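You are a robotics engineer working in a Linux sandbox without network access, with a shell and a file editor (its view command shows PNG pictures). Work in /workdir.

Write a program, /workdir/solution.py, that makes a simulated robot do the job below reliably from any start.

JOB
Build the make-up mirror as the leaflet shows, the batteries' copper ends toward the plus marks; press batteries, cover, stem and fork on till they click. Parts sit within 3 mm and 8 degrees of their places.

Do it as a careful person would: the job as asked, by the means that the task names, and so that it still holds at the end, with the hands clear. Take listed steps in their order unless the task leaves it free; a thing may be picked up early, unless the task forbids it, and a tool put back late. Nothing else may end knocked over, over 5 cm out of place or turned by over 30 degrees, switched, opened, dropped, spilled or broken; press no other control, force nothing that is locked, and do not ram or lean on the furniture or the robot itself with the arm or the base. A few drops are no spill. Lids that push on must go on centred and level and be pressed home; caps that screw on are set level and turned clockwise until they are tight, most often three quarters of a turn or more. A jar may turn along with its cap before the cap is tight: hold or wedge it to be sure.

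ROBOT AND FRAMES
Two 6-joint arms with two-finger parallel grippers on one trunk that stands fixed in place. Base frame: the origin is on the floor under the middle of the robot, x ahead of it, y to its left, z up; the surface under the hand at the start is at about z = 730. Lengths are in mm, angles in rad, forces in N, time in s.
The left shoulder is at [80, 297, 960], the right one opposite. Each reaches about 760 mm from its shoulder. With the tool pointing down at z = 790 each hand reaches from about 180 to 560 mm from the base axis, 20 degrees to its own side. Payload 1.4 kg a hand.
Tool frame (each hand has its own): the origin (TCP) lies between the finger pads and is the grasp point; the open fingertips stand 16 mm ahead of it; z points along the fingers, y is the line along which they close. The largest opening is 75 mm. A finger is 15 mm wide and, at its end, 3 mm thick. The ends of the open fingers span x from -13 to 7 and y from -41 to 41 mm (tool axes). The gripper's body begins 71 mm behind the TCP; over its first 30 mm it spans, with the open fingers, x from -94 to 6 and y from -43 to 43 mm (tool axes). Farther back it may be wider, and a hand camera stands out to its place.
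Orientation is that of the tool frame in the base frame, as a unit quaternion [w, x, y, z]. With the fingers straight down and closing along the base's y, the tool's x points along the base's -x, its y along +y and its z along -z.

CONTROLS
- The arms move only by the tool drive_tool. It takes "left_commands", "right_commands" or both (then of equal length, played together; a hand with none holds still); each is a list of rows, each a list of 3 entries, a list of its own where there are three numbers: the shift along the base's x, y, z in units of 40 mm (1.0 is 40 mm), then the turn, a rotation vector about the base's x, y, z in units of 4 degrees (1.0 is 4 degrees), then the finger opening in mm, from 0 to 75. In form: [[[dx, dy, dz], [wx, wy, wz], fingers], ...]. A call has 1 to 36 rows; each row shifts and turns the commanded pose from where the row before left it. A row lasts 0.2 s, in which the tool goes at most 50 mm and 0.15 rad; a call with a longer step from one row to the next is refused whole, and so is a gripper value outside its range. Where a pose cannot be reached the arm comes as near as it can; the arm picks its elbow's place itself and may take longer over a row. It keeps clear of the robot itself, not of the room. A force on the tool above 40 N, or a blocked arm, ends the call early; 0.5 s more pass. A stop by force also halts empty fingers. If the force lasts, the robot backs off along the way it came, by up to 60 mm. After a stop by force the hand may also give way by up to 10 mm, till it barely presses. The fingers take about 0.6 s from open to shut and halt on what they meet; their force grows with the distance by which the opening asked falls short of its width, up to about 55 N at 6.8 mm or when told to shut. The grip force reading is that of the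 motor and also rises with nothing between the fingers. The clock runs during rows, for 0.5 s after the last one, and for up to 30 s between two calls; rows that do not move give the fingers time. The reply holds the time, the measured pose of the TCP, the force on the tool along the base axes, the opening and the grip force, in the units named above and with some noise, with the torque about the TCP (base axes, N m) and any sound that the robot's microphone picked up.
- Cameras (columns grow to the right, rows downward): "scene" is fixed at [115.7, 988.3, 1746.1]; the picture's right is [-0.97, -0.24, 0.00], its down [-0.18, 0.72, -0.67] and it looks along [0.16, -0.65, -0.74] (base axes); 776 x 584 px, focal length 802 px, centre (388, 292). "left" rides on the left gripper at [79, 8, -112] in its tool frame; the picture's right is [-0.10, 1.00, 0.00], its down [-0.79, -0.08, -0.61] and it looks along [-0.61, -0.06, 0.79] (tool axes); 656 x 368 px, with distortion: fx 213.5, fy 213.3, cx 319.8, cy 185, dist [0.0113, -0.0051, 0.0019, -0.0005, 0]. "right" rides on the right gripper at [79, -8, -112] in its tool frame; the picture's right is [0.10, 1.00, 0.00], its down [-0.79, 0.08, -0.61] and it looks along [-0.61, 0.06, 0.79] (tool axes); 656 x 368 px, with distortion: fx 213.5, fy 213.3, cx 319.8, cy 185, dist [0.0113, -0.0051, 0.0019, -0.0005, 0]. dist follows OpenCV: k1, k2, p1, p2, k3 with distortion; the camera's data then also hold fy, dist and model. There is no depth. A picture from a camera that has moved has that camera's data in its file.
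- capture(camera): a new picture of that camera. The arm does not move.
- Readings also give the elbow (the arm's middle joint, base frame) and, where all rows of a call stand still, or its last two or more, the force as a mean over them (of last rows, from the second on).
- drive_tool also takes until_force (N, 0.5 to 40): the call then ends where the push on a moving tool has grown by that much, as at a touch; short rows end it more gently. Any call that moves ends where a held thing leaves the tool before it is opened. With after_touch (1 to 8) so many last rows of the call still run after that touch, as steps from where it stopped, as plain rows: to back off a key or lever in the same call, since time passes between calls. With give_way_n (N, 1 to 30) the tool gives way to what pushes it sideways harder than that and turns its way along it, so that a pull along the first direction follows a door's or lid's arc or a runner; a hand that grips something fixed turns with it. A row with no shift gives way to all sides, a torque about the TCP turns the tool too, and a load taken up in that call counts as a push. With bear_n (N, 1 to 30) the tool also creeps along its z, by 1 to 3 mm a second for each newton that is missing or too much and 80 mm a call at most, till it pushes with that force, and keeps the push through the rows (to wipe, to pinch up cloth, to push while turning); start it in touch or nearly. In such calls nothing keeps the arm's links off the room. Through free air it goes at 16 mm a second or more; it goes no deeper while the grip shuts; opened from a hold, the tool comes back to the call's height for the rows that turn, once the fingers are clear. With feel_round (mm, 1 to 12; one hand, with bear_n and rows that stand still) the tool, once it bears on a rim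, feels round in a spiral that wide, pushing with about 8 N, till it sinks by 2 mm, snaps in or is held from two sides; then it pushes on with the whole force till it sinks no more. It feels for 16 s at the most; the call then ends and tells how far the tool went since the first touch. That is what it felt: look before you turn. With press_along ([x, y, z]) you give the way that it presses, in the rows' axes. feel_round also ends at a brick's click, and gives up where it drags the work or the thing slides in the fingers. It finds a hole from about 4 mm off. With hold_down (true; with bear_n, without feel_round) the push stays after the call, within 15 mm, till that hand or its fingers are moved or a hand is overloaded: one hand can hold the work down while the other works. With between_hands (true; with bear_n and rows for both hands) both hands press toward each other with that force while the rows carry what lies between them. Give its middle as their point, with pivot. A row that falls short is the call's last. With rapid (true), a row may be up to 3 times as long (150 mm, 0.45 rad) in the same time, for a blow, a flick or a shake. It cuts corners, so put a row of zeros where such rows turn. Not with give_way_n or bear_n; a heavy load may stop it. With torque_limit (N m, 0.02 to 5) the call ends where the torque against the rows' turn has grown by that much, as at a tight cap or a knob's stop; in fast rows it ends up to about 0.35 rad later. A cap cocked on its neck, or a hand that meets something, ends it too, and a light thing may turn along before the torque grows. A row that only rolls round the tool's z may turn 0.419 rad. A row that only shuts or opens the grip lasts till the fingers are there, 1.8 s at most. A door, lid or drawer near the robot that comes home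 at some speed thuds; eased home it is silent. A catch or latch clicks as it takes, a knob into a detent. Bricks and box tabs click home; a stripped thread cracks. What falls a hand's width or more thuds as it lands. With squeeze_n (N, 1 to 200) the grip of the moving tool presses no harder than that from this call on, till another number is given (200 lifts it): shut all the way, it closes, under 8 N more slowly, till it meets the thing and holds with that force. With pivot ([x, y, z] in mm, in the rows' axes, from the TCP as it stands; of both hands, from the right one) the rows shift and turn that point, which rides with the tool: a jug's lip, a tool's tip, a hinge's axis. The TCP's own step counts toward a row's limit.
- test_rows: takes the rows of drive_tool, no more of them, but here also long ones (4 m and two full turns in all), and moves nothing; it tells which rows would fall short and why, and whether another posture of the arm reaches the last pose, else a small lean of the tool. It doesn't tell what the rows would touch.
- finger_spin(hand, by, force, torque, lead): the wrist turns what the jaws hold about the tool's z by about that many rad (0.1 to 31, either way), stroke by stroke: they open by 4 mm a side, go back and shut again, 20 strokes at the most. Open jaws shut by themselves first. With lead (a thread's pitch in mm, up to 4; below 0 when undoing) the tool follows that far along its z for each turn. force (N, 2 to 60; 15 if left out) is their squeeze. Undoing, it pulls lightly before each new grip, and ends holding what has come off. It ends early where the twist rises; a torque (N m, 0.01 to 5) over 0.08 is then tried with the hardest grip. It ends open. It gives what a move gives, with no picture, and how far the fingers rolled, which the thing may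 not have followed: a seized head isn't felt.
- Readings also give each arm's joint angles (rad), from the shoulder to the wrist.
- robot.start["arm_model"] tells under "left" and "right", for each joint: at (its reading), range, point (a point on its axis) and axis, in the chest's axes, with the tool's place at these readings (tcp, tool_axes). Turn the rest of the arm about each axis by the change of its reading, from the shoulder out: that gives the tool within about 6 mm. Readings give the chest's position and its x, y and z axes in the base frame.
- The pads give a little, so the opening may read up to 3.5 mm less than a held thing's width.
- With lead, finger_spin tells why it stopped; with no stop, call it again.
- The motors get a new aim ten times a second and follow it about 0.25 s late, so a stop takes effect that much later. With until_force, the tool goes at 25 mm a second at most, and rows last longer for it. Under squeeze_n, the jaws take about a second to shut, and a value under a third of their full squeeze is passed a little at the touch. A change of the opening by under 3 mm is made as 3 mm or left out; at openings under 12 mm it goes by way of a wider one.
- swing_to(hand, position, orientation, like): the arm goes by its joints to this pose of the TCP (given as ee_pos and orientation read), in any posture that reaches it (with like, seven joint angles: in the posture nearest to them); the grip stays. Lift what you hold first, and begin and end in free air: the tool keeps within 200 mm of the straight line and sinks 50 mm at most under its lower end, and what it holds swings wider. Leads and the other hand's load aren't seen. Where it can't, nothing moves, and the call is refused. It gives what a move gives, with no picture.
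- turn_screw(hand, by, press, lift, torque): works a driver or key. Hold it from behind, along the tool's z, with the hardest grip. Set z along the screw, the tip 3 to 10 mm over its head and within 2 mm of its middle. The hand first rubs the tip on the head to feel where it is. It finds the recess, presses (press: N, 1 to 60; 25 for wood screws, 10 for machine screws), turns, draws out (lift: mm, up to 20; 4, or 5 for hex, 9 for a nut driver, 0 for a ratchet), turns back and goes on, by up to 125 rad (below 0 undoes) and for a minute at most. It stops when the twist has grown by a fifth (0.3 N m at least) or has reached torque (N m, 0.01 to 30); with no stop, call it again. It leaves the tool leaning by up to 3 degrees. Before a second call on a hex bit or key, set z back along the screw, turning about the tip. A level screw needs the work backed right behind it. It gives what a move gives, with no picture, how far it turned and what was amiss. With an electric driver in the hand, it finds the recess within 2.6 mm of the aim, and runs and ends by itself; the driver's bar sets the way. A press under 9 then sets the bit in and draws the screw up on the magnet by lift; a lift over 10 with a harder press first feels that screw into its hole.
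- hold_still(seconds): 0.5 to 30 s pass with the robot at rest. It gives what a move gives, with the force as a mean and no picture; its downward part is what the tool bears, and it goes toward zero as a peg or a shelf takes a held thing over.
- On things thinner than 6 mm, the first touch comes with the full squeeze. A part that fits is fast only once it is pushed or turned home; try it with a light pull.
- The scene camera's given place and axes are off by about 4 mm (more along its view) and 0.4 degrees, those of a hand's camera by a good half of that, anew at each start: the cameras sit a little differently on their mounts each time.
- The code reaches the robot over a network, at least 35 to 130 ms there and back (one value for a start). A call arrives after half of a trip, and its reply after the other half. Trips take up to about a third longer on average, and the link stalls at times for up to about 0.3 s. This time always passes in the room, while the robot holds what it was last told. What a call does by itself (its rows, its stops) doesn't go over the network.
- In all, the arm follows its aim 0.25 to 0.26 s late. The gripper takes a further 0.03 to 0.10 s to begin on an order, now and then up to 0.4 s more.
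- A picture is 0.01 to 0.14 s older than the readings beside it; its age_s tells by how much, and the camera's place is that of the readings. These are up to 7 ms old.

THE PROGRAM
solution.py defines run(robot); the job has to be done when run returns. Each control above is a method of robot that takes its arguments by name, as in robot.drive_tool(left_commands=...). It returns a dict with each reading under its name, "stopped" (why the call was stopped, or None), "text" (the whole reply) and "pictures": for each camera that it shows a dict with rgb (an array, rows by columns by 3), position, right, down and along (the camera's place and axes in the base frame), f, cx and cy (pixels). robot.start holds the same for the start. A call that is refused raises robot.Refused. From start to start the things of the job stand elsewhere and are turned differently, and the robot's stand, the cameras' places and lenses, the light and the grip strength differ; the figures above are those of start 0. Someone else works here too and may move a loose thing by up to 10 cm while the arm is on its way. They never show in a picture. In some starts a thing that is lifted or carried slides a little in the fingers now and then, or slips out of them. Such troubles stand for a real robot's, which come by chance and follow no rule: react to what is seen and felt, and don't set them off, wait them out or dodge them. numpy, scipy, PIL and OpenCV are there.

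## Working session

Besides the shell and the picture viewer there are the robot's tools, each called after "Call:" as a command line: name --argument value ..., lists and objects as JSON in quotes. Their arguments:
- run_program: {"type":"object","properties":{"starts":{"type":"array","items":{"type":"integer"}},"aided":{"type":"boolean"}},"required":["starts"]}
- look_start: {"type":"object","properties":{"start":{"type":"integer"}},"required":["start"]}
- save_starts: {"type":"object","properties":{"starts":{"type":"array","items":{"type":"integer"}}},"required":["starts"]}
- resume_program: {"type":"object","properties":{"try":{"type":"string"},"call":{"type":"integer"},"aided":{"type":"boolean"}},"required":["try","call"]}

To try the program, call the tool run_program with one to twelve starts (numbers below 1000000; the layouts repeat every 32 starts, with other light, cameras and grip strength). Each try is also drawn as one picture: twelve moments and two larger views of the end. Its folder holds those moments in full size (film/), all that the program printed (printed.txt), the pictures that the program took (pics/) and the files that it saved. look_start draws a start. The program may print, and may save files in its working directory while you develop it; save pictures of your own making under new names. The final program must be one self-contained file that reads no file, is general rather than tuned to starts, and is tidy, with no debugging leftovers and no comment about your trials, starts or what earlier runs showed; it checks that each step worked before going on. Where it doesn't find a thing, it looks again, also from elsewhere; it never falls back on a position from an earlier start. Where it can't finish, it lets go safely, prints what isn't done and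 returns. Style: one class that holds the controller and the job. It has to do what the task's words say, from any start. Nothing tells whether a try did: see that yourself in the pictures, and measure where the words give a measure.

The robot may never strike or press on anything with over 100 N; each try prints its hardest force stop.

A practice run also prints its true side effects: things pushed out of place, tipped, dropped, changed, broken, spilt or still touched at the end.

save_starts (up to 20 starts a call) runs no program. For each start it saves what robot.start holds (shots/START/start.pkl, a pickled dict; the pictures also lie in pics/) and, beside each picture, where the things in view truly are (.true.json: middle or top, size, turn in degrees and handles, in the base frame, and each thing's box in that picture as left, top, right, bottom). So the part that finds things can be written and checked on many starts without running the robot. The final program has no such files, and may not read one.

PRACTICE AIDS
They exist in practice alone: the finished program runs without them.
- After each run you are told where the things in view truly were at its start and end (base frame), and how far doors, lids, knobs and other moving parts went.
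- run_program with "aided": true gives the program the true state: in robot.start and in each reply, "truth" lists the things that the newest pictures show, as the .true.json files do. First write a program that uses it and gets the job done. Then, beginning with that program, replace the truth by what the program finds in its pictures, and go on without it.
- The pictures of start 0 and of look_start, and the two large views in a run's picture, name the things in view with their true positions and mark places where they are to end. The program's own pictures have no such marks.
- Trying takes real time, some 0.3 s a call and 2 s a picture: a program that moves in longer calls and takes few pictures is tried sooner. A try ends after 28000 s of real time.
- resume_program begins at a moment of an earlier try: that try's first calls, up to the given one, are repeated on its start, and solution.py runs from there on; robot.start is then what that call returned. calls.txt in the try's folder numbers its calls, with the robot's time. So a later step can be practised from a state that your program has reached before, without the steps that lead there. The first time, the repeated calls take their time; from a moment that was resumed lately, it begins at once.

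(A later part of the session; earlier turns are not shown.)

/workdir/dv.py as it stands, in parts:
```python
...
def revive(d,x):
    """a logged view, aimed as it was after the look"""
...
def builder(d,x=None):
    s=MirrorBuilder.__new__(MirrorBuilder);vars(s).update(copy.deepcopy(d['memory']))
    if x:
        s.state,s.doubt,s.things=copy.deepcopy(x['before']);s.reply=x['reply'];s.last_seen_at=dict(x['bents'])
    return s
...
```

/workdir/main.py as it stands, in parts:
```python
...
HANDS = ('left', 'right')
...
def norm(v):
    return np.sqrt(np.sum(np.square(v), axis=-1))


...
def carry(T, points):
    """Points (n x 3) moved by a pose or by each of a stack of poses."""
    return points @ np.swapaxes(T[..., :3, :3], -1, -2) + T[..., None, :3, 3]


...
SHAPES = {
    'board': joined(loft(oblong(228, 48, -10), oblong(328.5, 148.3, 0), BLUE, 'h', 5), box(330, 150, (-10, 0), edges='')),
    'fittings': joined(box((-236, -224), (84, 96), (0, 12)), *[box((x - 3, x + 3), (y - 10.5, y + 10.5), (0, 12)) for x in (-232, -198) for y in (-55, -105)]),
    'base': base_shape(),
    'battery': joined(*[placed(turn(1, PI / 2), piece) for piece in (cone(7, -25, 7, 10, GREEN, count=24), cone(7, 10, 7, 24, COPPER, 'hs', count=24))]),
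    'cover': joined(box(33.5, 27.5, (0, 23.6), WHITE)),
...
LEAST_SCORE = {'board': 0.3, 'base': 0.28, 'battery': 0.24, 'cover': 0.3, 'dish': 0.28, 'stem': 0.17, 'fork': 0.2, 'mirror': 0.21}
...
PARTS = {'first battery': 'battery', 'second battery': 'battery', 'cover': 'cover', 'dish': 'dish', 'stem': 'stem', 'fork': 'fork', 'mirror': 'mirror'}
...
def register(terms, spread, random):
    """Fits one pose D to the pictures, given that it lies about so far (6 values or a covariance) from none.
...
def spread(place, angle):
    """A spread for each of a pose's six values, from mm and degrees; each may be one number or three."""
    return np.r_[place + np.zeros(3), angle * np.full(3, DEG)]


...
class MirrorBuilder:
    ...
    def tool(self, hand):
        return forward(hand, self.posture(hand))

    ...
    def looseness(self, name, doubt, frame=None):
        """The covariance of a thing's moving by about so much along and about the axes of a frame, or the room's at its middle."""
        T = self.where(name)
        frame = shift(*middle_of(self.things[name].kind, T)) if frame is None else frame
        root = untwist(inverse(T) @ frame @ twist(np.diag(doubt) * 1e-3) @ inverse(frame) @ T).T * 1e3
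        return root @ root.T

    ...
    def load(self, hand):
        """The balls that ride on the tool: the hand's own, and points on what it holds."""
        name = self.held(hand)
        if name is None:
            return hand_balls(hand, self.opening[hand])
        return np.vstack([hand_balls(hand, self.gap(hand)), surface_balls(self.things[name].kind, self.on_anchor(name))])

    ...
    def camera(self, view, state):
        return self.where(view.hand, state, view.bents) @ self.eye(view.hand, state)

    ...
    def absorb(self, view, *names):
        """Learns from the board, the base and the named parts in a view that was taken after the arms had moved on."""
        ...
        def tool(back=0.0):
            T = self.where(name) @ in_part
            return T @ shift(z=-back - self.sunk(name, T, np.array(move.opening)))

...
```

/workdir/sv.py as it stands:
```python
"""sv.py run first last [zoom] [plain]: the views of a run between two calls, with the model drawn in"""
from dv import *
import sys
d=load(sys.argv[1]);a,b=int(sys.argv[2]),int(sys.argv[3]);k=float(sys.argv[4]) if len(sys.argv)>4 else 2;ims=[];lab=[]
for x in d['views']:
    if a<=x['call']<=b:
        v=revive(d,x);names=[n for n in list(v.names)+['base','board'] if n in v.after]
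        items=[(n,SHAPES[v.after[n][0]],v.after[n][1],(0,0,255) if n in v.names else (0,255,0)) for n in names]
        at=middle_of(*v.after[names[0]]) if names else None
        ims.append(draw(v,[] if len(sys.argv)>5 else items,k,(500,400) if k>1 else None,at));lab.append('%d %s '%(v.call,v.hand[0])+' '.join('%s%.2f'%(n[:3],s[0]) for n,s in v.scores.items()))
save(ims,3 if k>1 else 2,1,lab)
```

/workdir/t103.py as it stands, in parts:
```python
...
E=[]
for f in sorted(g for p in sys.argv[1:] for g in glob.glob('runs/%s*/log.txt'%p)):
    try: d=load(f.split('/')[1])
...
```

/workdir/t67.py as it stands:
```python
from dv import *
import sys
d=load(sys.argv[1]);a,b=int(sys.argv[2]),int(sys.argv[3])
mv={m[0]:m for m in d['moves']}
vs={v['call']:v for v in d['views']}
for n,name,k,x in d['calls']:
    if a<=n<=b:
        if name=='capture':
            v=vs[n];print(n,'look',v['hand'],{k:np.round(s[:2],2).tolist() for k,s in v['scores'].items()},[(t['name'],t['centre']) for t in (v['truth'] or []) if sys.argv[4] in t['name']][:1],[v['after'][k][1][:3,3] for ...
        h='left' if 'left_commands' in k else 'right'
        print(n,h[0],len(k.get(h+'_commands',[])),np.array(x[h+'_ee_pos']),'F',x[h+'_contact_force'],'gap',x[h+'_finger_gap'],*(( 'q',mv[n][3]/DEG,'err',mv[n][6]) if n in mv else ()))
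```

```bash
cd /workdir && cat src/b_shapes.py
```

```text
# ---------------------------------------------------------------- shapes
# A shape is a list of convex solids and a table of short bits of edge. The columns of the table are:
# place, direction, the normals of the two faces that meet there, material, length.

PLAIN, PINK, BLUE, WHITE, BRASS, GREEN, COPPER, STEEL, INK = range(9)


def edge_bits(starts, ends, first, second, material, step):
    rows = [np.zeros((0, 14))]
    for a, b, m, n in zip(starts, ends, first, second):
        length = norm(b - a)
        count = max(1, round(length / step))
        if length > 0.3:
            rows += [np.r_[a + (b - a) * u, (b - a) / length, m, n, material, length / count] for u in (np.arange(count) + 0.5) / count]
    return np.vstack(rows)


def loft(low, high, material=PLAIN, edges='lhs', step=2.5):
    """The convex solid between two rings of corners; edges names those that show: low, high, sides."""
    next_low, next_high = np.roll(low, -1, 0), np.roll(high, -1, 0)
    sides = unit(np.cross(next_high - low, high - next_low))
    bottom, top = (s * unit(np.cross(a - a[0], b - a[0]).sum(0)) + 0 * sides
                   for s, a, b in ((-1, low, next_low), (1, high, next_high)))
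    corners, normals = np.vstack([low, high]), np.vstack([sides, bottom[:1], top[:1]])
    kinds = {'l': (low, next_low, sides, bottom), 'h': (high, next_high, sides, top), 's': (low, high, np.roll(sides, 1, 0), sides)}
    bits = [np.zeros((0, 14))] + [edge_bits(*kinds[k], material, step) for k in edges]
    solid = Record(planes=np.c_[normals, (corners @ normals.T).max(0)], corners=corners, material=material)
    return Record(solids=[solid], bits=np.vstack(bits))


def outline(corners, material=PLAIN, normal=(0, 0, 1), step=2.5):
    """A closed line that shows on a face."""
    normals = np.array(normal, float) + 0 * corners
    return Record(solids=[], bits=edge_bits(corners, np.roll(corners, -1, 0), normals, normals, material, step))


def circle(radius, z, count=32):
    a = (np.arange(count) + 0.5) * 2 * PI / count
    return np.c_[radius * np.cos(a), radius * np.sin(a), z + 0 * a]


def oblong(x, y, z):
    (x0, x1), (y0, y1) = (sorted(v) if np.ndim(v) else (-v, v) for v in (x, y))
    return np.array([[x0, y0, z], [x1, y0, z], [x1, y1, z], [x0, y1, z]], float)


def box(x, y, z, *look, **more):
    """Each of x, y and z is a range, or the half of one about zero."""
    z0, z1 = z if np.ndim(z) else (-z, z)
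    return loft(oblong(x, y, z0), oblong(x, y, z1), *look, **more)


def cone(r0, z0, r1, z1, *look, count=32, **more):
    return loft(circle(r0, z0, count), circle(r1, z1, count), *look, **more)


def placed(T, shape):
    R = T[:3, :3]
    bits = shape.bits.copy()
    bits[:, :12] = (bits[:, :12].reshape(-1, 3) @ R.T).reshape(-1, 12)
    bits[:, :3] += T[:3, 3]
    solids = [Record(planes=np.c_[s.planes[:, :3] @ R.T, s.planes[:, 3] + s.planes[:, :3] @ R.T @ T[:3, 3]],
                     corners=carry(T, s.corners), material=s.material) for s in shape.solids]
    return Record(solids=solids, bits=bits)


def joined(*shapes):
    solids = [s for shape in shapes for s in shape.solids]
    corners = np.vstack([s.corners for s in solids])
    return Record(solids=solids, bits=np.vstack([s.bits for s in shapes]), planes=np.vstack([s.planes for s in solids]),
                  firsts=np.cumsum([0] + [len(s.planes) for s in solids[:-1]]), corners=corners, low=corners.min(0), high=corners.max(0))


def distance(shape, points):
    """A lower bound of the distance from the shape; negative inside it."""
    def least(batch):
        return np.maximum.reduceat(batch @ shape.planes[:, :3].T - shape.planes[:, 3], shape.firsts, 1).min(1)

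    return in_batches(least, points.reshape(-1, 3)).reshape(points.shape[:-1])


def screened(shape, points, eye, grow):
    """Which of the points the shape, grown by so much, hides from the eye."""
    height = points @ shape.planes[:, :3].T - shape.planes[:, 3] - grow
    rise = (eye - points) @ shape.planes[:, :3].T
    rise[np.abs(rise) < 1e-9] = 1e-9
    crossing = -height / rise
    enter = np.maximum.reduceat(np.where(rise < 0, crossing, 0), shape.firsts, -1)
    leave = np.minimum.reduceat(np.where(rise > 0, crossing, 1), shape.firsts, -1)
    return (np.maximum(enter, 0) < np.minimum(leave, 1)).any(-1)


def peg_shape(x, y, low, high, material=STEEL):
    return [box(x, y, (low, high - 1.5), material, 'hs', 1.5), loft(oblong(x, y, high - 1.5), oblong(x - 1.4, y - 1.4, high), material, 'h', 1.5)]


def base_shape():
    """x runs from the batteries to the ring for the dish."""
    def rim(z):
        return np.vstack([circle(22, z)[8 * k:8 * k + 8] + (83 * sx, 33 * sy, 0) for k, (sx, sy) in enumerate([(1, 1), (-1, 1), (-1, -1), (1, -1)])])
    pieces = [loft(rim(0.8), rim(21.7), PINK), *peg_shape(6, 6, 22, 37), placed(shift(64), cone(27.7, 22, 27.7, 28, count=16, edges=''))]
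    pieces += [placed(shift(64), outline(circle(r, z), PLAIN, circle(out, 0))) for r, out in ((24.8, -1), (27.7, 1)) for z in (22, 28)]
    cross = np.vstack([carry(turn(2, k * PI / 2), np.array([[5, -1.2, 22], [5, 1.2, 22], [1.2, 1.2, 22]])) for k in range(4)])
    for s in (-1, 1):
        pieces += [placed(shift(-42, 37 * s), outline(cross, INK, step=1.5)), placed(shift(-86, 37 * s), outline(oblong(5, 1.2, 22), INK, step=1.5)),
                   box((-64 + 26 * s, -64 + 30 * s), 24, (22, 36))]
        for y in (-13, 13):
            cradle = [box(3, 7.4, (22, 26), PLAIN, 'h')] + [box(3, (7.4 * t, 10.4 * t), (22, 33.5), PLAIN, 'hs') for t in (-1, 1)]
            pieces += [placed(shift(-64 + 17 * s, y), piece) for piece in cradle]
    return joined(*pieces)


def fork_shape():
    pieces = [cone(13, 0, 13, 18.2, BRASS), box(72, 8.2, (18.2, 26), BRASS), SOCKET]
    for s in (-1, 1):
        pieces.append(box((62 * s, 72 * s), 9, (26, 78), BRASS, 's'))
        pieces += [placed(shift(67 * s, y), piece) for y in (-6.25, 6.25) for piece in peg_shape(5, 2.75, 78, 100, BRASS)]
    return joined(*pieces)


def mirror_pins():
    pin = []
    for x0, x1, y, material in ((54, 61.5, 6, PINK), (61.5, 71, 3, STEEL)):
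        rings = [oblong((x0, x1 - bevel), y - bevel, z) for z, bevel in ((-10, 1.4), (-8.5, 0), (8.5, 0), (10, 1.4))]
        pin += [loft(low, high, material, edges, 1.5) for low, high, edges in zip(rings, rings[1:], ('l', 'lhs', 'h'))]
    return [placed(turn(2, a), piece) for a in (0, PI) for piece in pin]


def mirror_shape():
    disc = [cone(55, -7, 55, 7, PINK, count=64)] + [outline(circle(45, 7.3 * s, 64), PLAIN, (0, 0, s)) for s in (-1, 1)]
    return joined(*[placed(turn(0, PI / 2), piece) for piece in disc], *mirror_pins())


def finger_shape(gap):
    """Both fingers and the body behind them, in the tool's frame."""
    levels = [oblong((x, 7), (0, t), z) for z, x, t in ((-62, -94, 26), (-42, -75, 22), (-20, -34, 12), (0, -14, 5), (16, -3, 2.5))]
    pieces = [loft(a, b, edges='') for a, b in zip(levels, levels[1:])]
    return joined(*[placed(shift(0, gap / 2), p) for p in pieces], *[placed(np.diag([1, -1, 1, 1]) @ shift(0, gap / 2), p) for p in pieces],
                  box((-94, 6), 43, (-105, -62), edges=''))


SOCKET = outline(oblong(6.3, 6.3, 0), PLAIN, (0, 0, -1), 1.5)
STEM_ENDS = [*peg_shape(6, 6, 84, 99), SOCKET]
SHAPES = {
    'board': joined(loft(oblong(228, 48, -10), oblong(328.5, 148.3, 0), BLUE, 'h', 5), box(330, 150, (-10, 0), edges='')),
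    'fittings': joined(box((-236, -224), (84, 96), (0, 12)), *[box((x - 3, x + 3), (y - 10.5, y + 10.5), (0, 12)) for x in (-232, -198) for y in (-55, -105)]),
    'base': base_shape(),
    'battery': joined(*[placed(turn(1, PI / 2), piece) for piece in (cone(7, -25, 7, 10, GREEN, count=24), cone(7, 10, 7, 24, COPPER, 'hs', count=24))]),
    'cover': joined(box(33.5, 27.5, (0, 23.6), WHITE)),
    'dish': joined(cone(23.3, 0, 23.3, 6, WHITE, 'ls'), cone(23.3, 6, 28.7, 24, WHITE, 'hs'), outline(circle(25.2, 24))),
    'stem': joined(cone(15, 0, 15, 18, BRASS), cone(15, 18, 9, 26, BRASS, 'hs'), cone(9, 26, 9, 78, BRASS, 's'), cone(9, 78, 13, 82, BRASS, 'ls'),
                   cone(13, 82, 13, 84, BRASS), *STEM_ENDS),
    'fork': fork_shape(),
    'mirror': mirror_shape(),
    'rack': joined(*[box((62 * s, 72 * s), 9, (0, 62)) for s in (-1, 1)]),
    'leaflet': joined(loft(oblong(210, (-96, -93), 0), oblong(210, (49, 52), 265), WHITE), box(110, (-90, 96), (0, 3), edges='')),
    'stand': joined(box((-110, 165), 470, (780, 846), edges=''), box((-70, 30), 50, (846, 1800), edges='')),
    'fence': joined(box((-110, 166), 470, (774, 860), edges='')),
    'unseen parts': joined(box((150, 1200), 900, (700, 860), edges='')),
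    'unseen leaflet': joined(loft(oblong((520, 1200), 900, 730), oblong((670, 1200), 900, 1000), edges='')),
}
RACK, RACKED = shift(225, 85), shift(225, 85, 59)  # the rack and the mirror in it, on the board
SCREENING = ('base', 'battery', 'cover', 'dish', 'stem', 'fork', 'mirror', 'rack', 'leaflet', 'stand')

# The parts that are nearly round: the axis, the few edges that show how they are rolled about it, and the evidence needed for that.
ROUND = {kind: Record(axis=axis, least=least, marks=joined(Record(solids=SHAPES[kind].solids, bits=bits))) for kind, axis, least, bits in (
    ('stem', 2, 1, joined(*STEM_ENDS).bits), ('mirror', 1, 12, joined(*mirror_pins()).bits))}

# How well a thing's outline has to fit a picture for it to count as seen.
LEAST_SCORE = {'board': 0.3, 'base': 0.28, 'battery': 0.24, 'cover': 0.3, 'dish': 0.28, 'stem': 0.17, 'fork': 0.2, 'mirror': 0.21}

# The ways in which a thing lies on the board, each with the range of turns about the vertical through which it is sought.
RESTS = {
    'base': [(turn(2, -PI / 2), 180)],
    'battery': [(shift(z=7), 360)],
    'cover': [(np.eye(4), 180)],
    'dish': [(np.eye(4), 10)],
    'stem': [(shift(-45, 0, 15) @ turn(1, PI / 2), 360), (np.eye(4), 90)],
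    'fork': [(shift(0, 40, 13) @ turn(0, PI / 2), 360), (np.eye(4), 180)],
    'mirror': [(shift(z=7) @ turn(0, PI / 2), 180)],
}


def middle_of(kind, T):
    return carry(T, SHAPES[kind].bits[:, :3].mean(0, keepdims=True))[..., 0, :]


def fenced(centres, radii):
    """How far the balls of an arm, but for the shoulder's, stay from the zone about the stand that the robot won't enter."""
    return (distance(SHAPES['fence'], centres) - radii)[..., 1:].min(-1)


def swung(degrees):
    """How the board moves when it is drawn by the rack: it swings about the point across from that."""
    return inverse(RACK) @ turn(2, -degrees * DEG) @ RACK


def tipped(kind, T):
    """The pose T of a resting part, and after it poses in which the part is tipped up on an edge and falls back to it."""
    lean, way = grid(np.array([9, 18]) * DEG, steps(0, 315, 45) * DEG)
    middle = shift(*middle_of(kind, T))
    poses = middle @ np.vstack([np.eye(4)[None], turn(2, way) @ turn(0, lean) @ turn(2, -way)]) @ inverse(middle) @ T
    lowest = carry(poses, SHAPES[kind].corners)[..., 2].min(1)
    return shift(z=lowest[0] - lowest) @ poses


def surface_balls(kind, T):
    """Points spread over the edges of a part that has the pose T, as balls with no radius."""
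    points = SHAPES[kind].bits[:, :3]
    points = points[np.unique(np.floor(points / 9), axis=0, return_index=True)[1]]
    return np.c_[carry(T, points), np.zeros(len(points))]



# ---------------------------------------------------------------- how the parts are held and where they go

PARTS = {'first battery': 'battery', 'second battery': 'battery', 'cover': 'cover', 'dish': 'dish', 'stem': 'stem', 'fork': 'fork', 'mirror': 'mirror'}
DOWN = turn(0, PI)

# The turns that leave a part as good as it was.
ALIKE = {'battery': turn(0, steps(-60, 60, 10) * DEG), 'dish': turn(2, steps(0, 350, 10) * DEG), 'stem': turn(2, steps(0, 270, 90) * DEG),
         'cover': turn(2, np.array([0, PI])), 'fork': turn(2, np.array([0, PI])), 'mirror': np.eye(4)[None]}

# For each kind of part: the lift that frees it where it starts; the heights over its seat at which it meets the rim, below
# which the seat has caught it and below which it is in as far as it goes without force; how much wider than it the fingers
# open to take it and to let it go; how hard they squeeze; its weight; the height in it at which it is pressed, if it
# clicks; how hard it may be pressed while it is held.
HANDLING = {kind: Record(**dict(zip('frees rim caught rests take leave squeeze weight top bears'.split(), values))) for kind, values in {
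    'battery': (8, 10, 6.8, 5.5, 18, 7, 45, 0.25, 7, 33),
    'cover': (8, 14, 9.5, 5.5, 20, 14, 25, 0.3, 24, 23),
    'dish': (8, 6, 3.6, 1.6, 18, 14, 15, 0.3, None, 0),
    'stem': (8, 15, 9.5, 5, 24, 16, 200, 1.0, 99, 23),
    'fork': (8, 15, 9.5, 5, 22, 16, 200, 0.9, 26, 0),
    'mirror': (24, 22, 14, 3.5, 22, 18, 50, 1.4, None, 0)}.items()}
PRESSES = (3, 8, 13, 18, 23, 28, 33)

# By how many degrees the fingers may come at a part aslant: about the tool's x, and about its z.
# For the mirror it is about its pins, which jam in their slots from 7 degrees on, and about the vertical.
SLANTS = {'battery': ((0,), steps(-24, 24, 12)), 'cover': (steps(-16, 16, 8), (-8, 0, 8)), 'dish': (steps(-20, 20, 10), (0,)),
          'stem': ((0,), steps(-30, 30, 10)), 'fork': ((-12, 0, 12), steps(-24, 24, 12)), 'mirror': ((-4.5, 0, 4.5), steps(-12, 12, 2))}

# How a part may well come to lie in the fingers otherwise than planned: turns in its own frame and in the tool's.
MISHOLDS = {'stem': [(turn(2, a * DEG), np.eye(4)) for a in (-8, 8)], 'fork': [(np.eye(4), turn(1, a * DEG)) for a in (-4, 4)]}

# By how many degrees a part is turned at each try to seat it: pictures hardly show how the stem's square ends lie.
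TRIED_TURNS = dict.fromkeys(PARTS, (0,) * 7) | {'stem': (0, 0, 5, -5, 0, 9, -9, 3, -3, 0), 'fork': (0, 0, 2, -2, 0, 3, -3)}
HOVER = 12.0
BACK = 45.0
DETOUR = 1.5
HOPELESS = 20.0
MOST_DRAWN = 45.0
LOOSE_GRIP = 14


def pinches(frames, width, tilts, depth, cost=0.0, seats=True):
    """Holds that pinch each frame's origin along its y, so far ahead of the TCP, with the tool tilted from the frame's z."""
    frames = frames.reshape(-1, 4, 4)
    k, tilt, flip = grid(np.arange(len(frames)), tilts, (0, PI))
    holds = np.zeros(len(k), [('pose', float, (4, 4)), ('width', float), ('depth', float), ('cost', float), ('seats', bool)])
    holds['pose'] = frames[k] @ turn(1, tilt * DEG) @ turn(2, flip) @ shift(z=-depth)
    holds['width'], holds['depth'], holds['cost'], holds['seats'] = width, depth, np.broadcast_to(cost, len(frames))[k], seats
    return holds


def grips(kind):
    """The ways to hold a part. Each has the tool's pose in the part's frame; some are only good for moving it about."""
    quarter, points = turn(2, PI / 2), SHAPES[kind].bits[::3, :3]
    if kind == 'battery':
        along, roll = grid((-4, 0, 4), steps(-30, 30, 10))
        ends, rolls = grid((-20, -14, 0, 14, 20), (-24, -12, 0, 12, 24))
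        aside, lean = grid((-4, 0, 4), (-12, 0, 12))
        holds = [pinches(shift(along) @ turn(0, roll * DEG) @ DOWN, 14, steps(-36, 36, 12), 10, 0.05 * np.abs(along)),
                 pinches(shift(ends) @ turn(0, rolls * DEG) @ DOWN, 14, steps(-63, 63, 7), 10, 0.3 + (ends / 20) ** 4, False),
                 pinches(shift(0, aside) @ quarter @ turn(0, lean * DEG) @ DOWN, 50, steps(-60, 60, 10), 10, 0.5 + 0.2 * np.abs(aside), False)]
    elif kind == 'cover':
        holds = [pinches(shift(z=16) @ T @ DOWN, width, steps(-48, 48, 8), 8, cost) for T, width, cost in ((np.eye(4), 55, 0), (quarter, 67, 2.0))]
    elif kind == 'dish':
        around = turn(2, steps(0, 345, 15) * DEG)
        holds = [pinches(shift(z=22) @ around[:12] @ DOWN, 57, steps(-60, 60, 10), 4),
                 pinches(around @ shift(0, 26, 18) @ turn(0, -0.2) @ DOWN, 3, steps(-60, 60, 15), 10, 1.0, False)]
    elif kind == 'stem':
        height, around = grid((42, 54, 66), steps(0, 350, 10))
        holds = [pinches(shift(z=height) @ turn(2, around * DEG) @ turn(1, PI / 2), 18, steps(-50, 60, 10), 5, 0.5),
                 pinches(shift(z=9) @ turn(2, steps(0, 345, 15) * DEG) @ turn(1, PI / 2), 30, steps(-60, 60, 15), 6, 1.0, False),
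                 pinches(shift(z=92) @ np.array([np.eye(4), quarter]) @ DOWN, 12, steps(-30, 30, 10), 10)]
    elif kind == 'fork':
        side, height = grid((-67, 67), (45, 58, 70))
        holds = [pinches(shift(side, 0, height) @ quarter @ DOWN, 10, steps(-140, 140, 10), 7, 0.5 + 0.01 * (height - 45)),
                 pinches(shift(np.array([-38, 38]), 0, 23) @ turn(0, PI / 2), 8, np.r_[steps(-45, 45, 15), steps(135, 225, 15)], 8, 1.0, False)]
    else:
        around, aside = grid(steps(-90, 90, 6), steps(-30, 30, 15))
        frames = {lap: turn(1, around * DEG) @ shift(aside, 0, np.sqrt(55 ** 2 - aside ** 2) - lap / 2) @ DOWN for lap in (22, 34)}
        holds = [pinches(T, 14, (0,), 16 - lap / 2, (aside / 60) ** 2 + (T[:, 0, 3] / 35) ** 2 + (34 - lap) / 20) for lap, T in frames.items()]
        points = np.vstack([points] + [SHAPES['fork'].bits[:, :3] - (x, 0, 83) for x in (-3, 3)])
    holds = np.concatenate(holds)
    hands = {width: finger_shape(width + 1.5) for width in np.unique(holds['width'])}
    return holds[[kind == 'dish' or distance(hands[h['width']], carry(inverse(h['pose']), points)).min() > 0 for h in holds]]
```

```bash
cd /workdir && export OMP_NUM_THREADS=1 OPENBLAS_NUM_THREADS=1 && python sv.py 071_start219 230 245 1 && python t67.py 071_start219 228 246 'mirror' 2>&1 | cut -c1-200
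```

```text
228 r 9 [ 441.9 -232.4  858.4] F [0.5, -0.1, 1.9] gap 36.0 q [ 6.   27.37 97.52 51.2  23.99 80.68] err [0.5  3.05 0.52]
229 look right {'board': [0.72, 120.67], 'base': [0.64, 89.21], 'mirror': [0.57, 291.8]} [('round mirror', [441.0, -227.0, 799.0])] [array([ 441.17, -225.03,  800.26])]
230 r 6 [ 442.2 -225.9  837. ] F [-0.4, -0.8, 1.2] gap 36.0 q [ 6.97 29.51 99.52 46.84 23.52 79.81] err [ 0.74 -0.94  0.13]
231 r 3 [ 441.5 -226.3  836.2] F [-0.8, -1.0, 1.0] gap 14.0
232 r 3 [ 441.5 -226.4  836.2] F [0.2, -1.1, 2.2] gap 13.8
233 r 8 [ 444.4 -227.5  878.6] F [0.4, -0.1, -3.3] gap 13.5 q [ 7.12 26.36 94.48 54.62 23.17 79.71] err [ 2.46  0.54 -2.86]
234 look right {'board': [0.71, 123.72], 'base': [0.68, 79.3], 'mirror': [0.37, 272.09]} [('round mirror', [440.0, -227.0, 810.0])] [array([ 443.14, -224.3 ,  839.44])]
235 r 3 [ 444.4 -227.5  878.6] F [0.4, -0.1, -3.6] gap 13.5
236 look right {'board': [0.7, 123.82], 'base': [0.67, 79.37], 'mirror': [0.26, 180.02]} [('round mirror', [440.0, -227.0, 810.0])] [array([ 443.1 , -224.76,  839.93])]
237 r 36 [ 388.     2.  1025.6] F [-2.7, -2.0, -2.9] gap 13.5
238 r 1 [ 387.6    2.1 1025.6] F [-2.9, -2.9, -3.2] gap 13.5 q [40.03 32.48 52.28 77.89 17.39 45.62] err [ 1.39 -0.46 -2.53]
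239 look right {'board': [0.68, 119.22], 'base': [0.85, 73.92], 'fork': [0.3, 60.45], 'mirror': [0.25, 276.84]} [('round mirror', [385.0, 0.0, 956.0])] [array([386.6 ,   2.12, 986.04])]
240 r 5 [ 388.     2.1 1006.1] F [2.3, 3.1, -0.4] gap 13.5 q [40.38 30.51 60.12 71.72 16.37 45.09] err [ 2.94 -0.87 -2.75]
241 look right {'board': [0.7, 121.93], 'base': [0.85, 86.4], 'fork': [0.26, 77.63], 'mirror': [0.17, 176.91]} [('round mirror', [386.0, 0.0, 935.0])] [array([387.16,   1.92, 965.71])]
242 l 36 [324.1  -2.4 939.5] F [-0.8, 1.6, -1.2] gap 0.0
243 l 2 [323.6  -5.1 935.1] F [-1.9, 2.7, -0.7] gap 0.0 q [-61.54  18.45  99.52  42.6   22.58 -40.69] err [-2.15 -0.82 -2.36]
244 look left {'board': [0.55, 100.83], 'base': [0.44, 190.19], 'stem': [0.22, 81.88], 'fork': [0.39, 364.69], 'mirror': [0.05, 364.11]} [('round mirror', [386.0, 0.0, 935.0])] [array([387.05,   2.57,
245 r 2 [ 388.5    1.1 1006. ] F [1.4, 1.0, -0.5] gap 13.5 q [40.49 29.35 62.   70.19 16.33 44.99] err [ 1.3  -0.54  3.43]
246 r 2 [ 387.5    2.2 1004.4] F [-0.9, -1.7, -1.8] gap 13.5 q [40.61 29.3  62.23 69.95 16.56 44.58] err [0.12 0.06 2.65]
```

View /workdir/v/a.png

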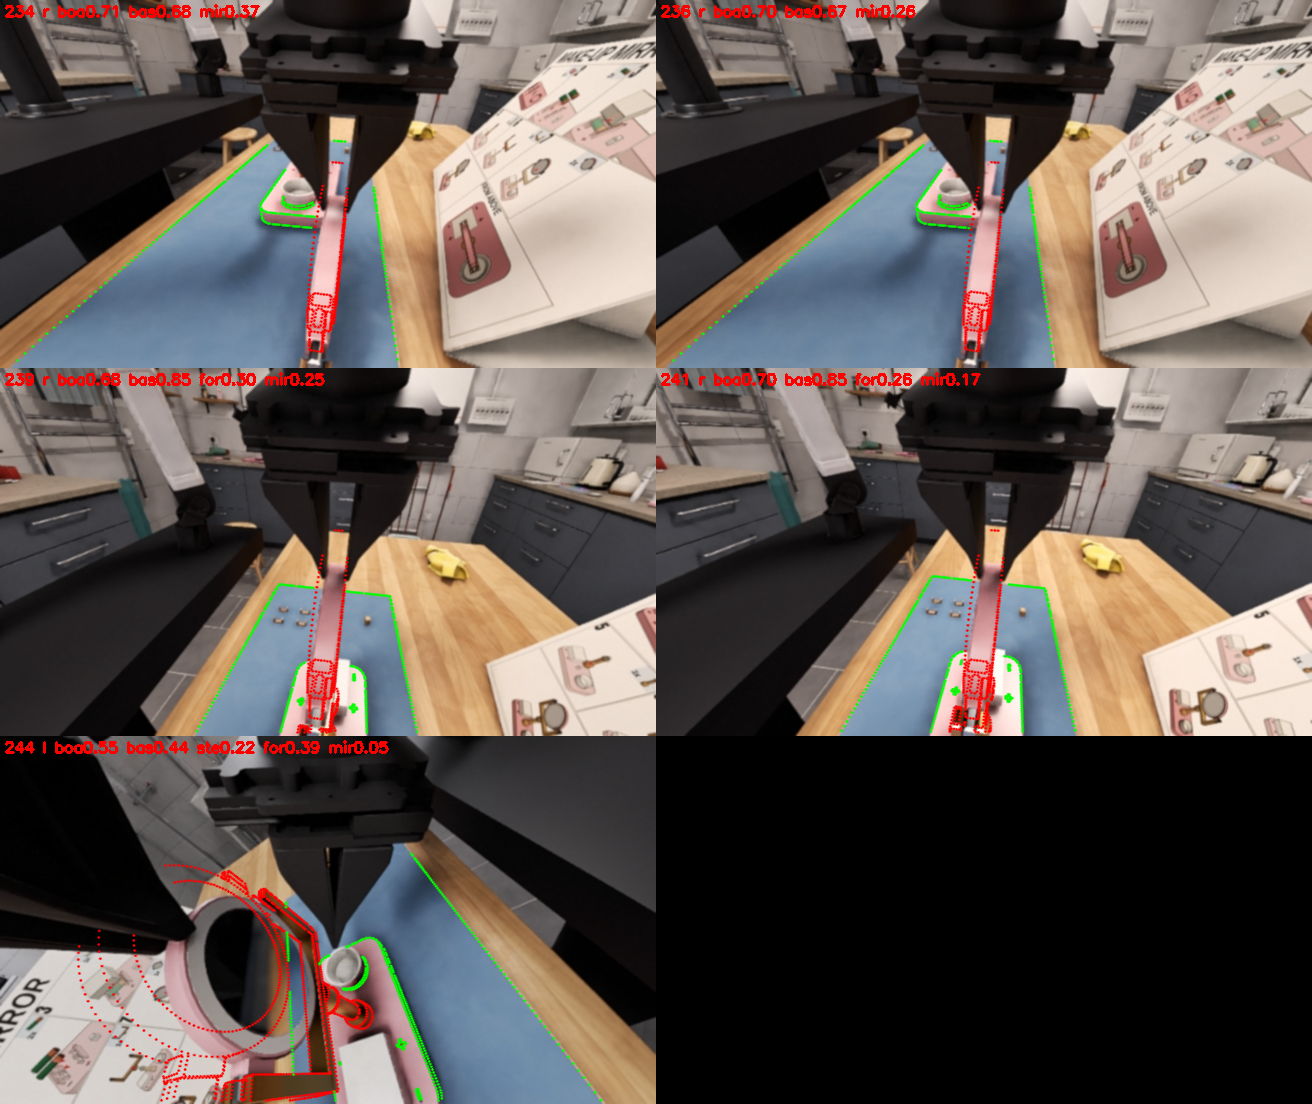

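```bash
cd /workdir && export OMP_NUM_THREADS=1 OPENBLAS_NUM_THREADS=1 && cp main.py old/main_071.py && ./ed <<'EOF'
@@ src/e_look.py
<<<<
        if fit.score < LEAST_SCORE[kind]:
            return False
====
        if anchor in HANDS and fit.score < 2 * LEAST_SCORE[kind]:
            moved = self.looseness(name, SLIP, self.tool(anchor))
            wider = register(terms, cover + own @ moved @ own.T, self.random)
            fit, upset = (wider, moved) if wider.merit > fit.merit + 4 else (fit, upset)
        if fit.score < LEAST_SCORE[kind]:
            return False
>>>>
@@ src/d_motion.py
<<<<
SLIDE = spread((4, 0.3, 4), (1, 10, 1))
====
SLIDE, SLIP = spread((4, 0.3, 4), (1, 10, 1)), spread((12, 0.3, 16), (1, 16, 1))
>>>>
EOF
cat > t104.py <<'EOF'
"""t104.py runs...: for each look at a held part, from the logged state: score of the plain fit, and what a far wider search gains"""
from dv import *
import sys
SL=spread((12, 0.3, 16), (1, 16, 1))
for run in sorted(sum([glob.glob('runs/%s*'%r) for r in sys.argv[2:]],[])):
    try: d=load(run[5:])
    except Exception: continue
    out=[]
    for x in d['views']:
        if 'after' not in x or x['call']>330: continue
        for name in x['names']:
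            if name not in PARTS or name not in x['before'][2] or x['before'][2][name].anchor not in HANDS: continue
            if sys.argv[1]!='all' and sys.argv[1] not in name: continue
            kind=PARTS[name];s=builder(d,x);s.done=set(list(PARTS)[:list(PARTS).index(name)]);s.lost=set()
            v=revive(d,x);s.bent=lambda h:x['bents'][h];s.reply=x['reply']
            import main
            fits=[];plain=main.register
            def noting(terms,*a):
                f=plain(terms,*a)
                if terms[0][1]==name: f.M=terms[0][3];fits.append(f)
                return f
            main.register=noting
            s.absorb(v,*x['names']);main.register=plain
            if fits[0].support<25: continue
            t=[t for t in x['truth'] if t['name'].endswith(kind)]
            def err(f):
                c=carry(v.camera@f.M@f.pose,((SHAPES[kind].low+SHAPES[kind].high)/2)[None])[0]
                return min([norm(c-u['centre']) for u in t],default=-1)
            print(run[5:],x['call'],kind,'o' if x['hand']==s.things[name].anchor else 'S',*['| %.2f %.1f %.0f'%(f.score,f.merit,err(f)) for f in fits],flush=True)
EOF
python t104.py mirror 071_start219
```

```text
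071_start219 234 mirror o | 0.37 14.4 29 | 0.32 13.9 30 | 0.39 17.2 7
071_start219 236 mirror o | 0.25 11.8 30 | 0.26 12.5 30 | 0.37 15.1 29 | 0.43 17.7 7
071_start219 239 mirror o | 0.20 8.2 30 | 0.25 9.4 30 | 0.17 7.6 29 | 0.27 12.2 9
071_start219 241 mirror o | 0.15 6.7 31 | 0.17 7.7 31 | 0.16 7.4 30 | 0.19 8.1 9
071_start219 244 mirror S | 0.05 2.3 31 | 0.05 2.2 30 | 0.07 2.0 32 | 0.49 14.5 2
071_start219 252 mirror o | 0.13 6.5 32 | 0.15 6.8 32 | 0.16 7.5 32 | 0.27 11.1 10
071_start219 254 mirror S | 0.05 2.2 31 | 0.06 2.5 32 | 0.08 2.8 29 | 0.41 14.3 2
071_start219 262 mirror o | 0.22 9.8 31 | 0.22 9.9 31 | 0.15 7.3 31 | 0.20 9.1 13
071_start219 263 mirror S | 0.05 2.1 31 | 0.05 2.4 31 | 0.07 3.1 32 | 0.40 13.9 2
071_start219 271 mirror o | 0.14 6.8 32 | 0.21 9.4 32 | 0.15 6.7 32 | 0.32 11.9 8
071_start219 272 mirror S | 0.05 2.5 31 | 0.07 2.6 33 | 0.07 3.0 30 | 0.42 14.9 2
071_start219 280 mirror o | 0.15 7.2 32 | 0.21 9.6 32 | 0.14 6.8 32 | 0.23 10.4 16
071_start219 282 mirror S | 0.08 2.0 32 | 0.08 3.0 32 | 0.08 3.2 29 | 0.46 16.0 2
071_start219 290 mirror o | 0.20 9.0 32 | 0.14 7.0 32 | 0.14 6.4 31 | 0.23 10.3 13
071_start219 291 mirror S | 0.07 2.8 31 | 0.08 2.9 30 | 0.11 3.9 32 | 0.45 15.4 2
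071_start219 299 mirror o | 0.21 9.6 32 | 0.22 10.0 32 | 0.15 6.9 33 | 0.25 11.0 9
071_start219 300 mirror S | 0.07 2.8 32 | 0.08 2.5 31 | 0.09 3.4 32 | 0.44 15.6 2
071_start219 311 mirror o | 0.32 13.1 32 | 0.28 13.2 31 | 0.37 16.2 11
071_start219 313 mirror o | 0.40 15.9 32 | 0.41 16.6 33 | 0.43 18.0 12
071_start219 316 mirror S | 0.06 2.4 30 | 0.07 3.0 30 | 0.07 2.5 30 | 0.38 13.4 2
071_start219 324 mirror o | 0.25 10.7 32 | 0.39 14.4 32 | 0.25 11.9 31 | 0.45 14.9 9
071_start219 326 mirror S | 0.07 2.9 33 | 0.07 3.0 32 | 0.07 3.1 32 | 0.33 10.4 2
```

```bash
cd /workdir && export OMP_NUM_THREADS=1 OPENBLAS_NUM_THREADS=1 && ls -d runs/0[567]*/data.pkl | wc -l; (timeout 560 python t104.py all 061 062 069 > /tmp/w1.txt &) ; timeout 560 python t104.py all 063 071 056 > /tmp/w2.txt; sleep 5; wc -l /tmp/w1.txt /tmp/w2.txt; cut -d' ' -f1 /tmp/w1.txt /tmp/w2.txt | uniq | wc -l
```

```text
97
  631 /tmp/w1.txt
  713 /tmp/w2.txt
 1344 total
48
```

```bash
cd /workdir && cat > t105.py <<'EOF'
import numpy as np,collections
L={'battery': 0.24, 'cover': 0.3, 'dish': 0.28, 'stem': 0.17, 'fork': 0.2, 'mirror': 0.21}
n=collections.Counter();low=collections.Counter();tot=collections.Counter()
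for l in open('/tmp/w1.txt').readlines()+open('/tmp/w2.txt').readlines():
    h,*fs=l.split('|');fs=[list(map(float,f.split())) for f in fs];run,call,kind,o=h.split()
    if run=='071_start219' and kind=='mirror': continue
    tot[kind,o]+=1
    f=fs.pop(0)
    if f[0]<1.35*L[kind]-.004 or len(fs)==3: w=fs.pop(0);f=w if w[1]>f[1]+2 else f
    if not fs: continue
    w=fs.pop(0);f=w if w[1]>f[1]+3 else f
    if f[0]<L[kind]: low[kind,o]+=1;print('LOW ',l.strip())
    if fs:
        n[kind,o]+=1;w=fs.pop(0)
        if w[1]>f[1]+1.5 or f[2]>8: print('%.1f'%(w[1]-f[1]),l.strip())
print(tot,n,low,sep='\n')
EOF
python t105.py
```

```text
1.6 061_start181 55 battery o | 0.34 10.2 3 | 0.37 11.1 3 | 0.38 11.8 3
1.6 061_start182 106 cover o | 0.44 22.4 2 | 0.26 11.2 11 | 0.40 24.0 2
1.8 061_start184 115 cover o | 0.39 19.1 6 | 0.50 23.3 5 | 0.49 25.0 4 | 0.48 25.1 4
1.6 061_start184 123 cover o | 0.49 23.8 5 | 0.47 25.0 4 | 0.48 25.4 5
LOW  061_start185 128 cover o | 0.20 10.4 1 | 0.19 8.7 3 | 0.29 11.5 9 | 0.22 7.7 22
LOW  061_start185 130 cover o | 0.25 13.0 2 | 0.26 13.4 3 | 0.30 14.4 4 | 0.36 18.5 14
5.5 061_start185 130 cover o | 0.25 13.0 2 | 0.26 13.4 3 | 0.30 14.4 4 | 0.36 18.5 14
2.1 061_start185 267 mirror o | 0.41 20.3 4 | 0.47 22.1 2 | 0.44 22.4 3
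2.6 061_start185 271 mirror S | 0.24 9.2 3 | 0.41 15.5 1 | 0.41 17.8 1 | 0.41 18.1 1
1.6 061_start208 234 mirror o | 0.30 14.7 9 | 0.30 14.6 10 | 0.33 16.3 10
-0.7 061_start208 236 mirror o | 0.34 16.5 9 | 0.32 15.5 9 | 0.32 15.8 9
3.0 062_start188 137 dish S | 0.37 14.4 2 | 0.38 15.4 2 | 0.42 17.4 2 | 0.42 17.4 3
2.1 062_start188 250 mirror o | 0.24 11.6 20 | 0.26 13.3 9 | 0.25 12.1 11 | 0.27 13.7 2
1.6 062_start188 252 mirror o | 0.21 10.1 23 | 0.25 12.8 12 | 0.20 9.8 17 | 0.32 14.4 3
3.0 062_start188 255 mirror o | 0.25 12.6 21 | 0.29 14.1 15 | 0.29 14.1 15 | 0.32 15.6 4
4.5 062_start188 257 mirror o | 0.24 12.3 22 | 0.24 12.5 21 | 0.23 11.5 19 | 0.33 16.8 3
LOW  062_start188 259 mirror S | 0.07 3.1 21 | 0.08 3.0 21 | 0.14 4.3 16 | 0.49 19.4 2
16.3 062_start188 259 mirror S | 0.07 3.1 21 | 0.08 3.0 21 | 0.14 4.3 16 | 0.49 19.4 2
6.7 062_start188 267 mirror o | 0.21 11.0 21 | 0.25 12.3 20 | 0.20 10.5 20 | 0.37 17.7 3
10.5 062_start188 269 mirror S | 0.09 3.0 21 | 0.09 3.5 20 | 0.34 8.8 11 | 0.51 19.3 2
2.5 062_start188 275 mirror o | 0.34 17.0 6 | 0.36 17.7 4 | 0.38 19.5 4
LOW  062_start189 112 cover o | 0.27 14.2 2 | 0.27 14.2 2 | 0.27 14.2 2 | 0.19 6.9 33
7.9 062_start191 94 cover o | 0.31 15.9 1 | 0.31 16.0 1 | 0.47 18.3 14 | 0.47 23.8 15
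1.8 062_start191 96 cover o | 0.45 23.3 1 | 0.48 24.9 1 | 0.49 25.1 15
2.9 062_start192 244 mirror S | 0.36 12.4 2 | 0.36 15.2 2 | 0.36 15.3 2
2.5 069_start205 50 battery o | 0.47 16.2 3 | 0.55 18.1 3 | 0.55 18.7 3
2.2 069_start206 232 fork S | 0.34 15.5 2 | 0.38 17.7 2 | 0.38 17.7 2
2.1 069_start230 268 mirror S | 0.31 11.6 3 | 0.33 13.5 2 | 0.32 13.7 2
3.4 069_start244 96 battery o | 0.44 13.9 3 | 0.49 16.2 4 | 0.49 17.3 6
-1.4 069_start248 88 battery o | 0.44 14.6 13 | 0.45 14.6 13 | 0.42 13.2 11
0.0 069_start248 112 cover o | 0.40 20.8 14 | 0.40 20.7 14 | 0.39 18.5 15 | 0.40 20.8 14
-4.3 069_start248 114 cover o | 0.50 26.3 16 | 0.50 26.3 16 | 0.43 22.0 15
-0.1 069_start248 135 dish o | 0.52 21.5 14 | 0.51 21.4 14 | 0.51 21.4 14
0.9 069_start248 287 mirror o | 0.33 14.0 17 | 0.32 14.4 17 | 0.33 14.9 17
0.7 069_start248 289 mirror o | 0.37 15.6 16 | 0.36 16.1 16 | 0.36 16.3 16
2.5 069_start248 292 mirror S | 0.35 12.6 14 | 0.38 15.3 14 | 0.36 15.1 14
5.1 069_start250 87 battery o | 0.32 11.3 2 | 0.35 11.7 2 | 0.34 11.7 2 | 0.38 16.4 26
2.5 069_start250 131 dish o | 0.47 11.8 2 | 0.50 14.1 3 | 0.51 14.3 9
1.8 056_start152 108 cover o | 0.47 24.5 1 | 0.50 25.2 5 | 0.51 26.3 5
2.2 056_start154 88 battery o | 0.29 10.1 2 | 0.29 10.3 2 | 0.29 10.4 3 | 0.31 12.3 23
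3.1 056_start157 112 cover o | 0.50 23.7 3 | 0.51 26.6 3 | 0.51 26.8 3
1.6 056_start157 114 cover o | 0.45 23.1 4 | 0.47 24.4 4 | 0.47 24.7 4
2.7 056_start157 241 mirror o | 0.24 10.3 4 | 0.27 12.0 4 | 0.27 12.4 5 | 0.27 13.0 6
6.5 056_start158 111 cover S | 0.52 26.7 1 | 0.54 28.0 1 | 0.57 33.2 4
2.7 056_start158 260 mirror S | 0.22 4.6 3 | 0.36 12.4 2 | 0.36 14.2 2 | 0.36 15.1 2
LOW  063_start194 99 cover o | 0.25 13.0 2 | 0.25 13.1 2 | 0.31 12.6 14 | 0.35 17.1 23
4.1 063_start194 99 cover o | 0.25 13.0 2 | 0.25 13.1 2 | 0.31 12.6 14 | 0.35 17.1 23
3.1 063_start194 101 cover o | 0.32 16.8 2 | 0.32 16.9 2 | 0.35 17.0 3 | 0.39 19.9 13
1.8 063_start195 109 cover S | 0.10 4.7 3 | 0.13 5.9 3 | 0.48 20.6 1 | 0.49 22.4 1
LOW  063_start196 108 cover o | 0.26 13.5 6 | 0.26 13.7 6 | 0.26 13.7 6 | 0.21 11.2 12
0.1 063_start199 270 mirror o | 0.35 14.3 10 | 0.34 14.5 9 | 0.33 14.4 9
0.0 063_start199 272 mirror o | 0.39 16.0 10 | 0.35 16.4 9 | 0.39 16.0 8
2.0 063_start200 309 mirror S | 0.38 14.8 1 | 0.39 16.8 1 | 0.39 16.8 1
2.7 063_start201 49 battery o | 0.43 16.7 1 | 0.47 19.4 1 | 0.46 19.4 1
3.6 071_start214 309 mirror o | 0.38 15.5 8 | 0.41 18.4 7 | 0.45 19.1 4
2.2 071_start215 111 cover o | 0.19 6.8 11 | 0.34 11.4 14 | 0.39 16.8 2 | 0.39 19.0 25
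3.1 071_start215 137 cover o | 0.53 26.6 1 | 0.57 29.6 2 | 0.57 29.7 2
LOW  071_start217 112 cover o | 0.17 9.0 2 | 0.16 7.9 2 | 0.23 9.4 8 | 0.16 7.2 22
LOW  071_start217 114 cover o | 0.25 13.2 2 | 0.27 13.8 2 | 0.30 14.2 3 | 0.35 17.7 14
4.5 071_start217 114 cover o | 0.25 13.2 2 | 0.27 13.8 2 | 0.30 14.2 3 | 0.35 17.7 14
1.8 071_start219 203 fork S | 0.39 18.8 2 | 0.41 20.6 2 | 0.41 20.6 2
4.1 071_start276 75 battery o | 0.40 9.6 10 | 0.49 12.0 6 | 0.53 13.7 2
3.4 071_start276 77 battery o | 0.46 10.8 7 | 0.56 13.6 4 | 0.58 14.2 1
4.1 071_start276 95 battery o | 0.47 13.8 2 | 0.49 14.0 2 | 0.45 17.9 16
Counter({('battery', 'o'): 313, ('fork', 'o'): 188, ('stem', 'o'): 184, ('mirror', 'o'): 168, ('cover', 'o'): 158, ('dish', 'o'): 148, ('stem', 'S'): 56, ('fork', 'S'): 50, ('mirror', 'S'): 42, ('cover', 'S'): 13, ('dish', 'S'): 2})
Counter({('cover', 'o'): 95, ('mirror', 'o'): 80, ('dish', 'o'): 69, ('battery', 'o'): 43, ('mirror', 'S'): 25, ('fork', 'S'): 16, ('fork', 'o'): 14, ('stem', 'o'): 12, ('stem', 'S'): 8, ('cover', 'S'): 6, ('dish', 'S'): 2})
Counter({('cover', 'o'): 7, ('mirror', 'S'): 1})
```

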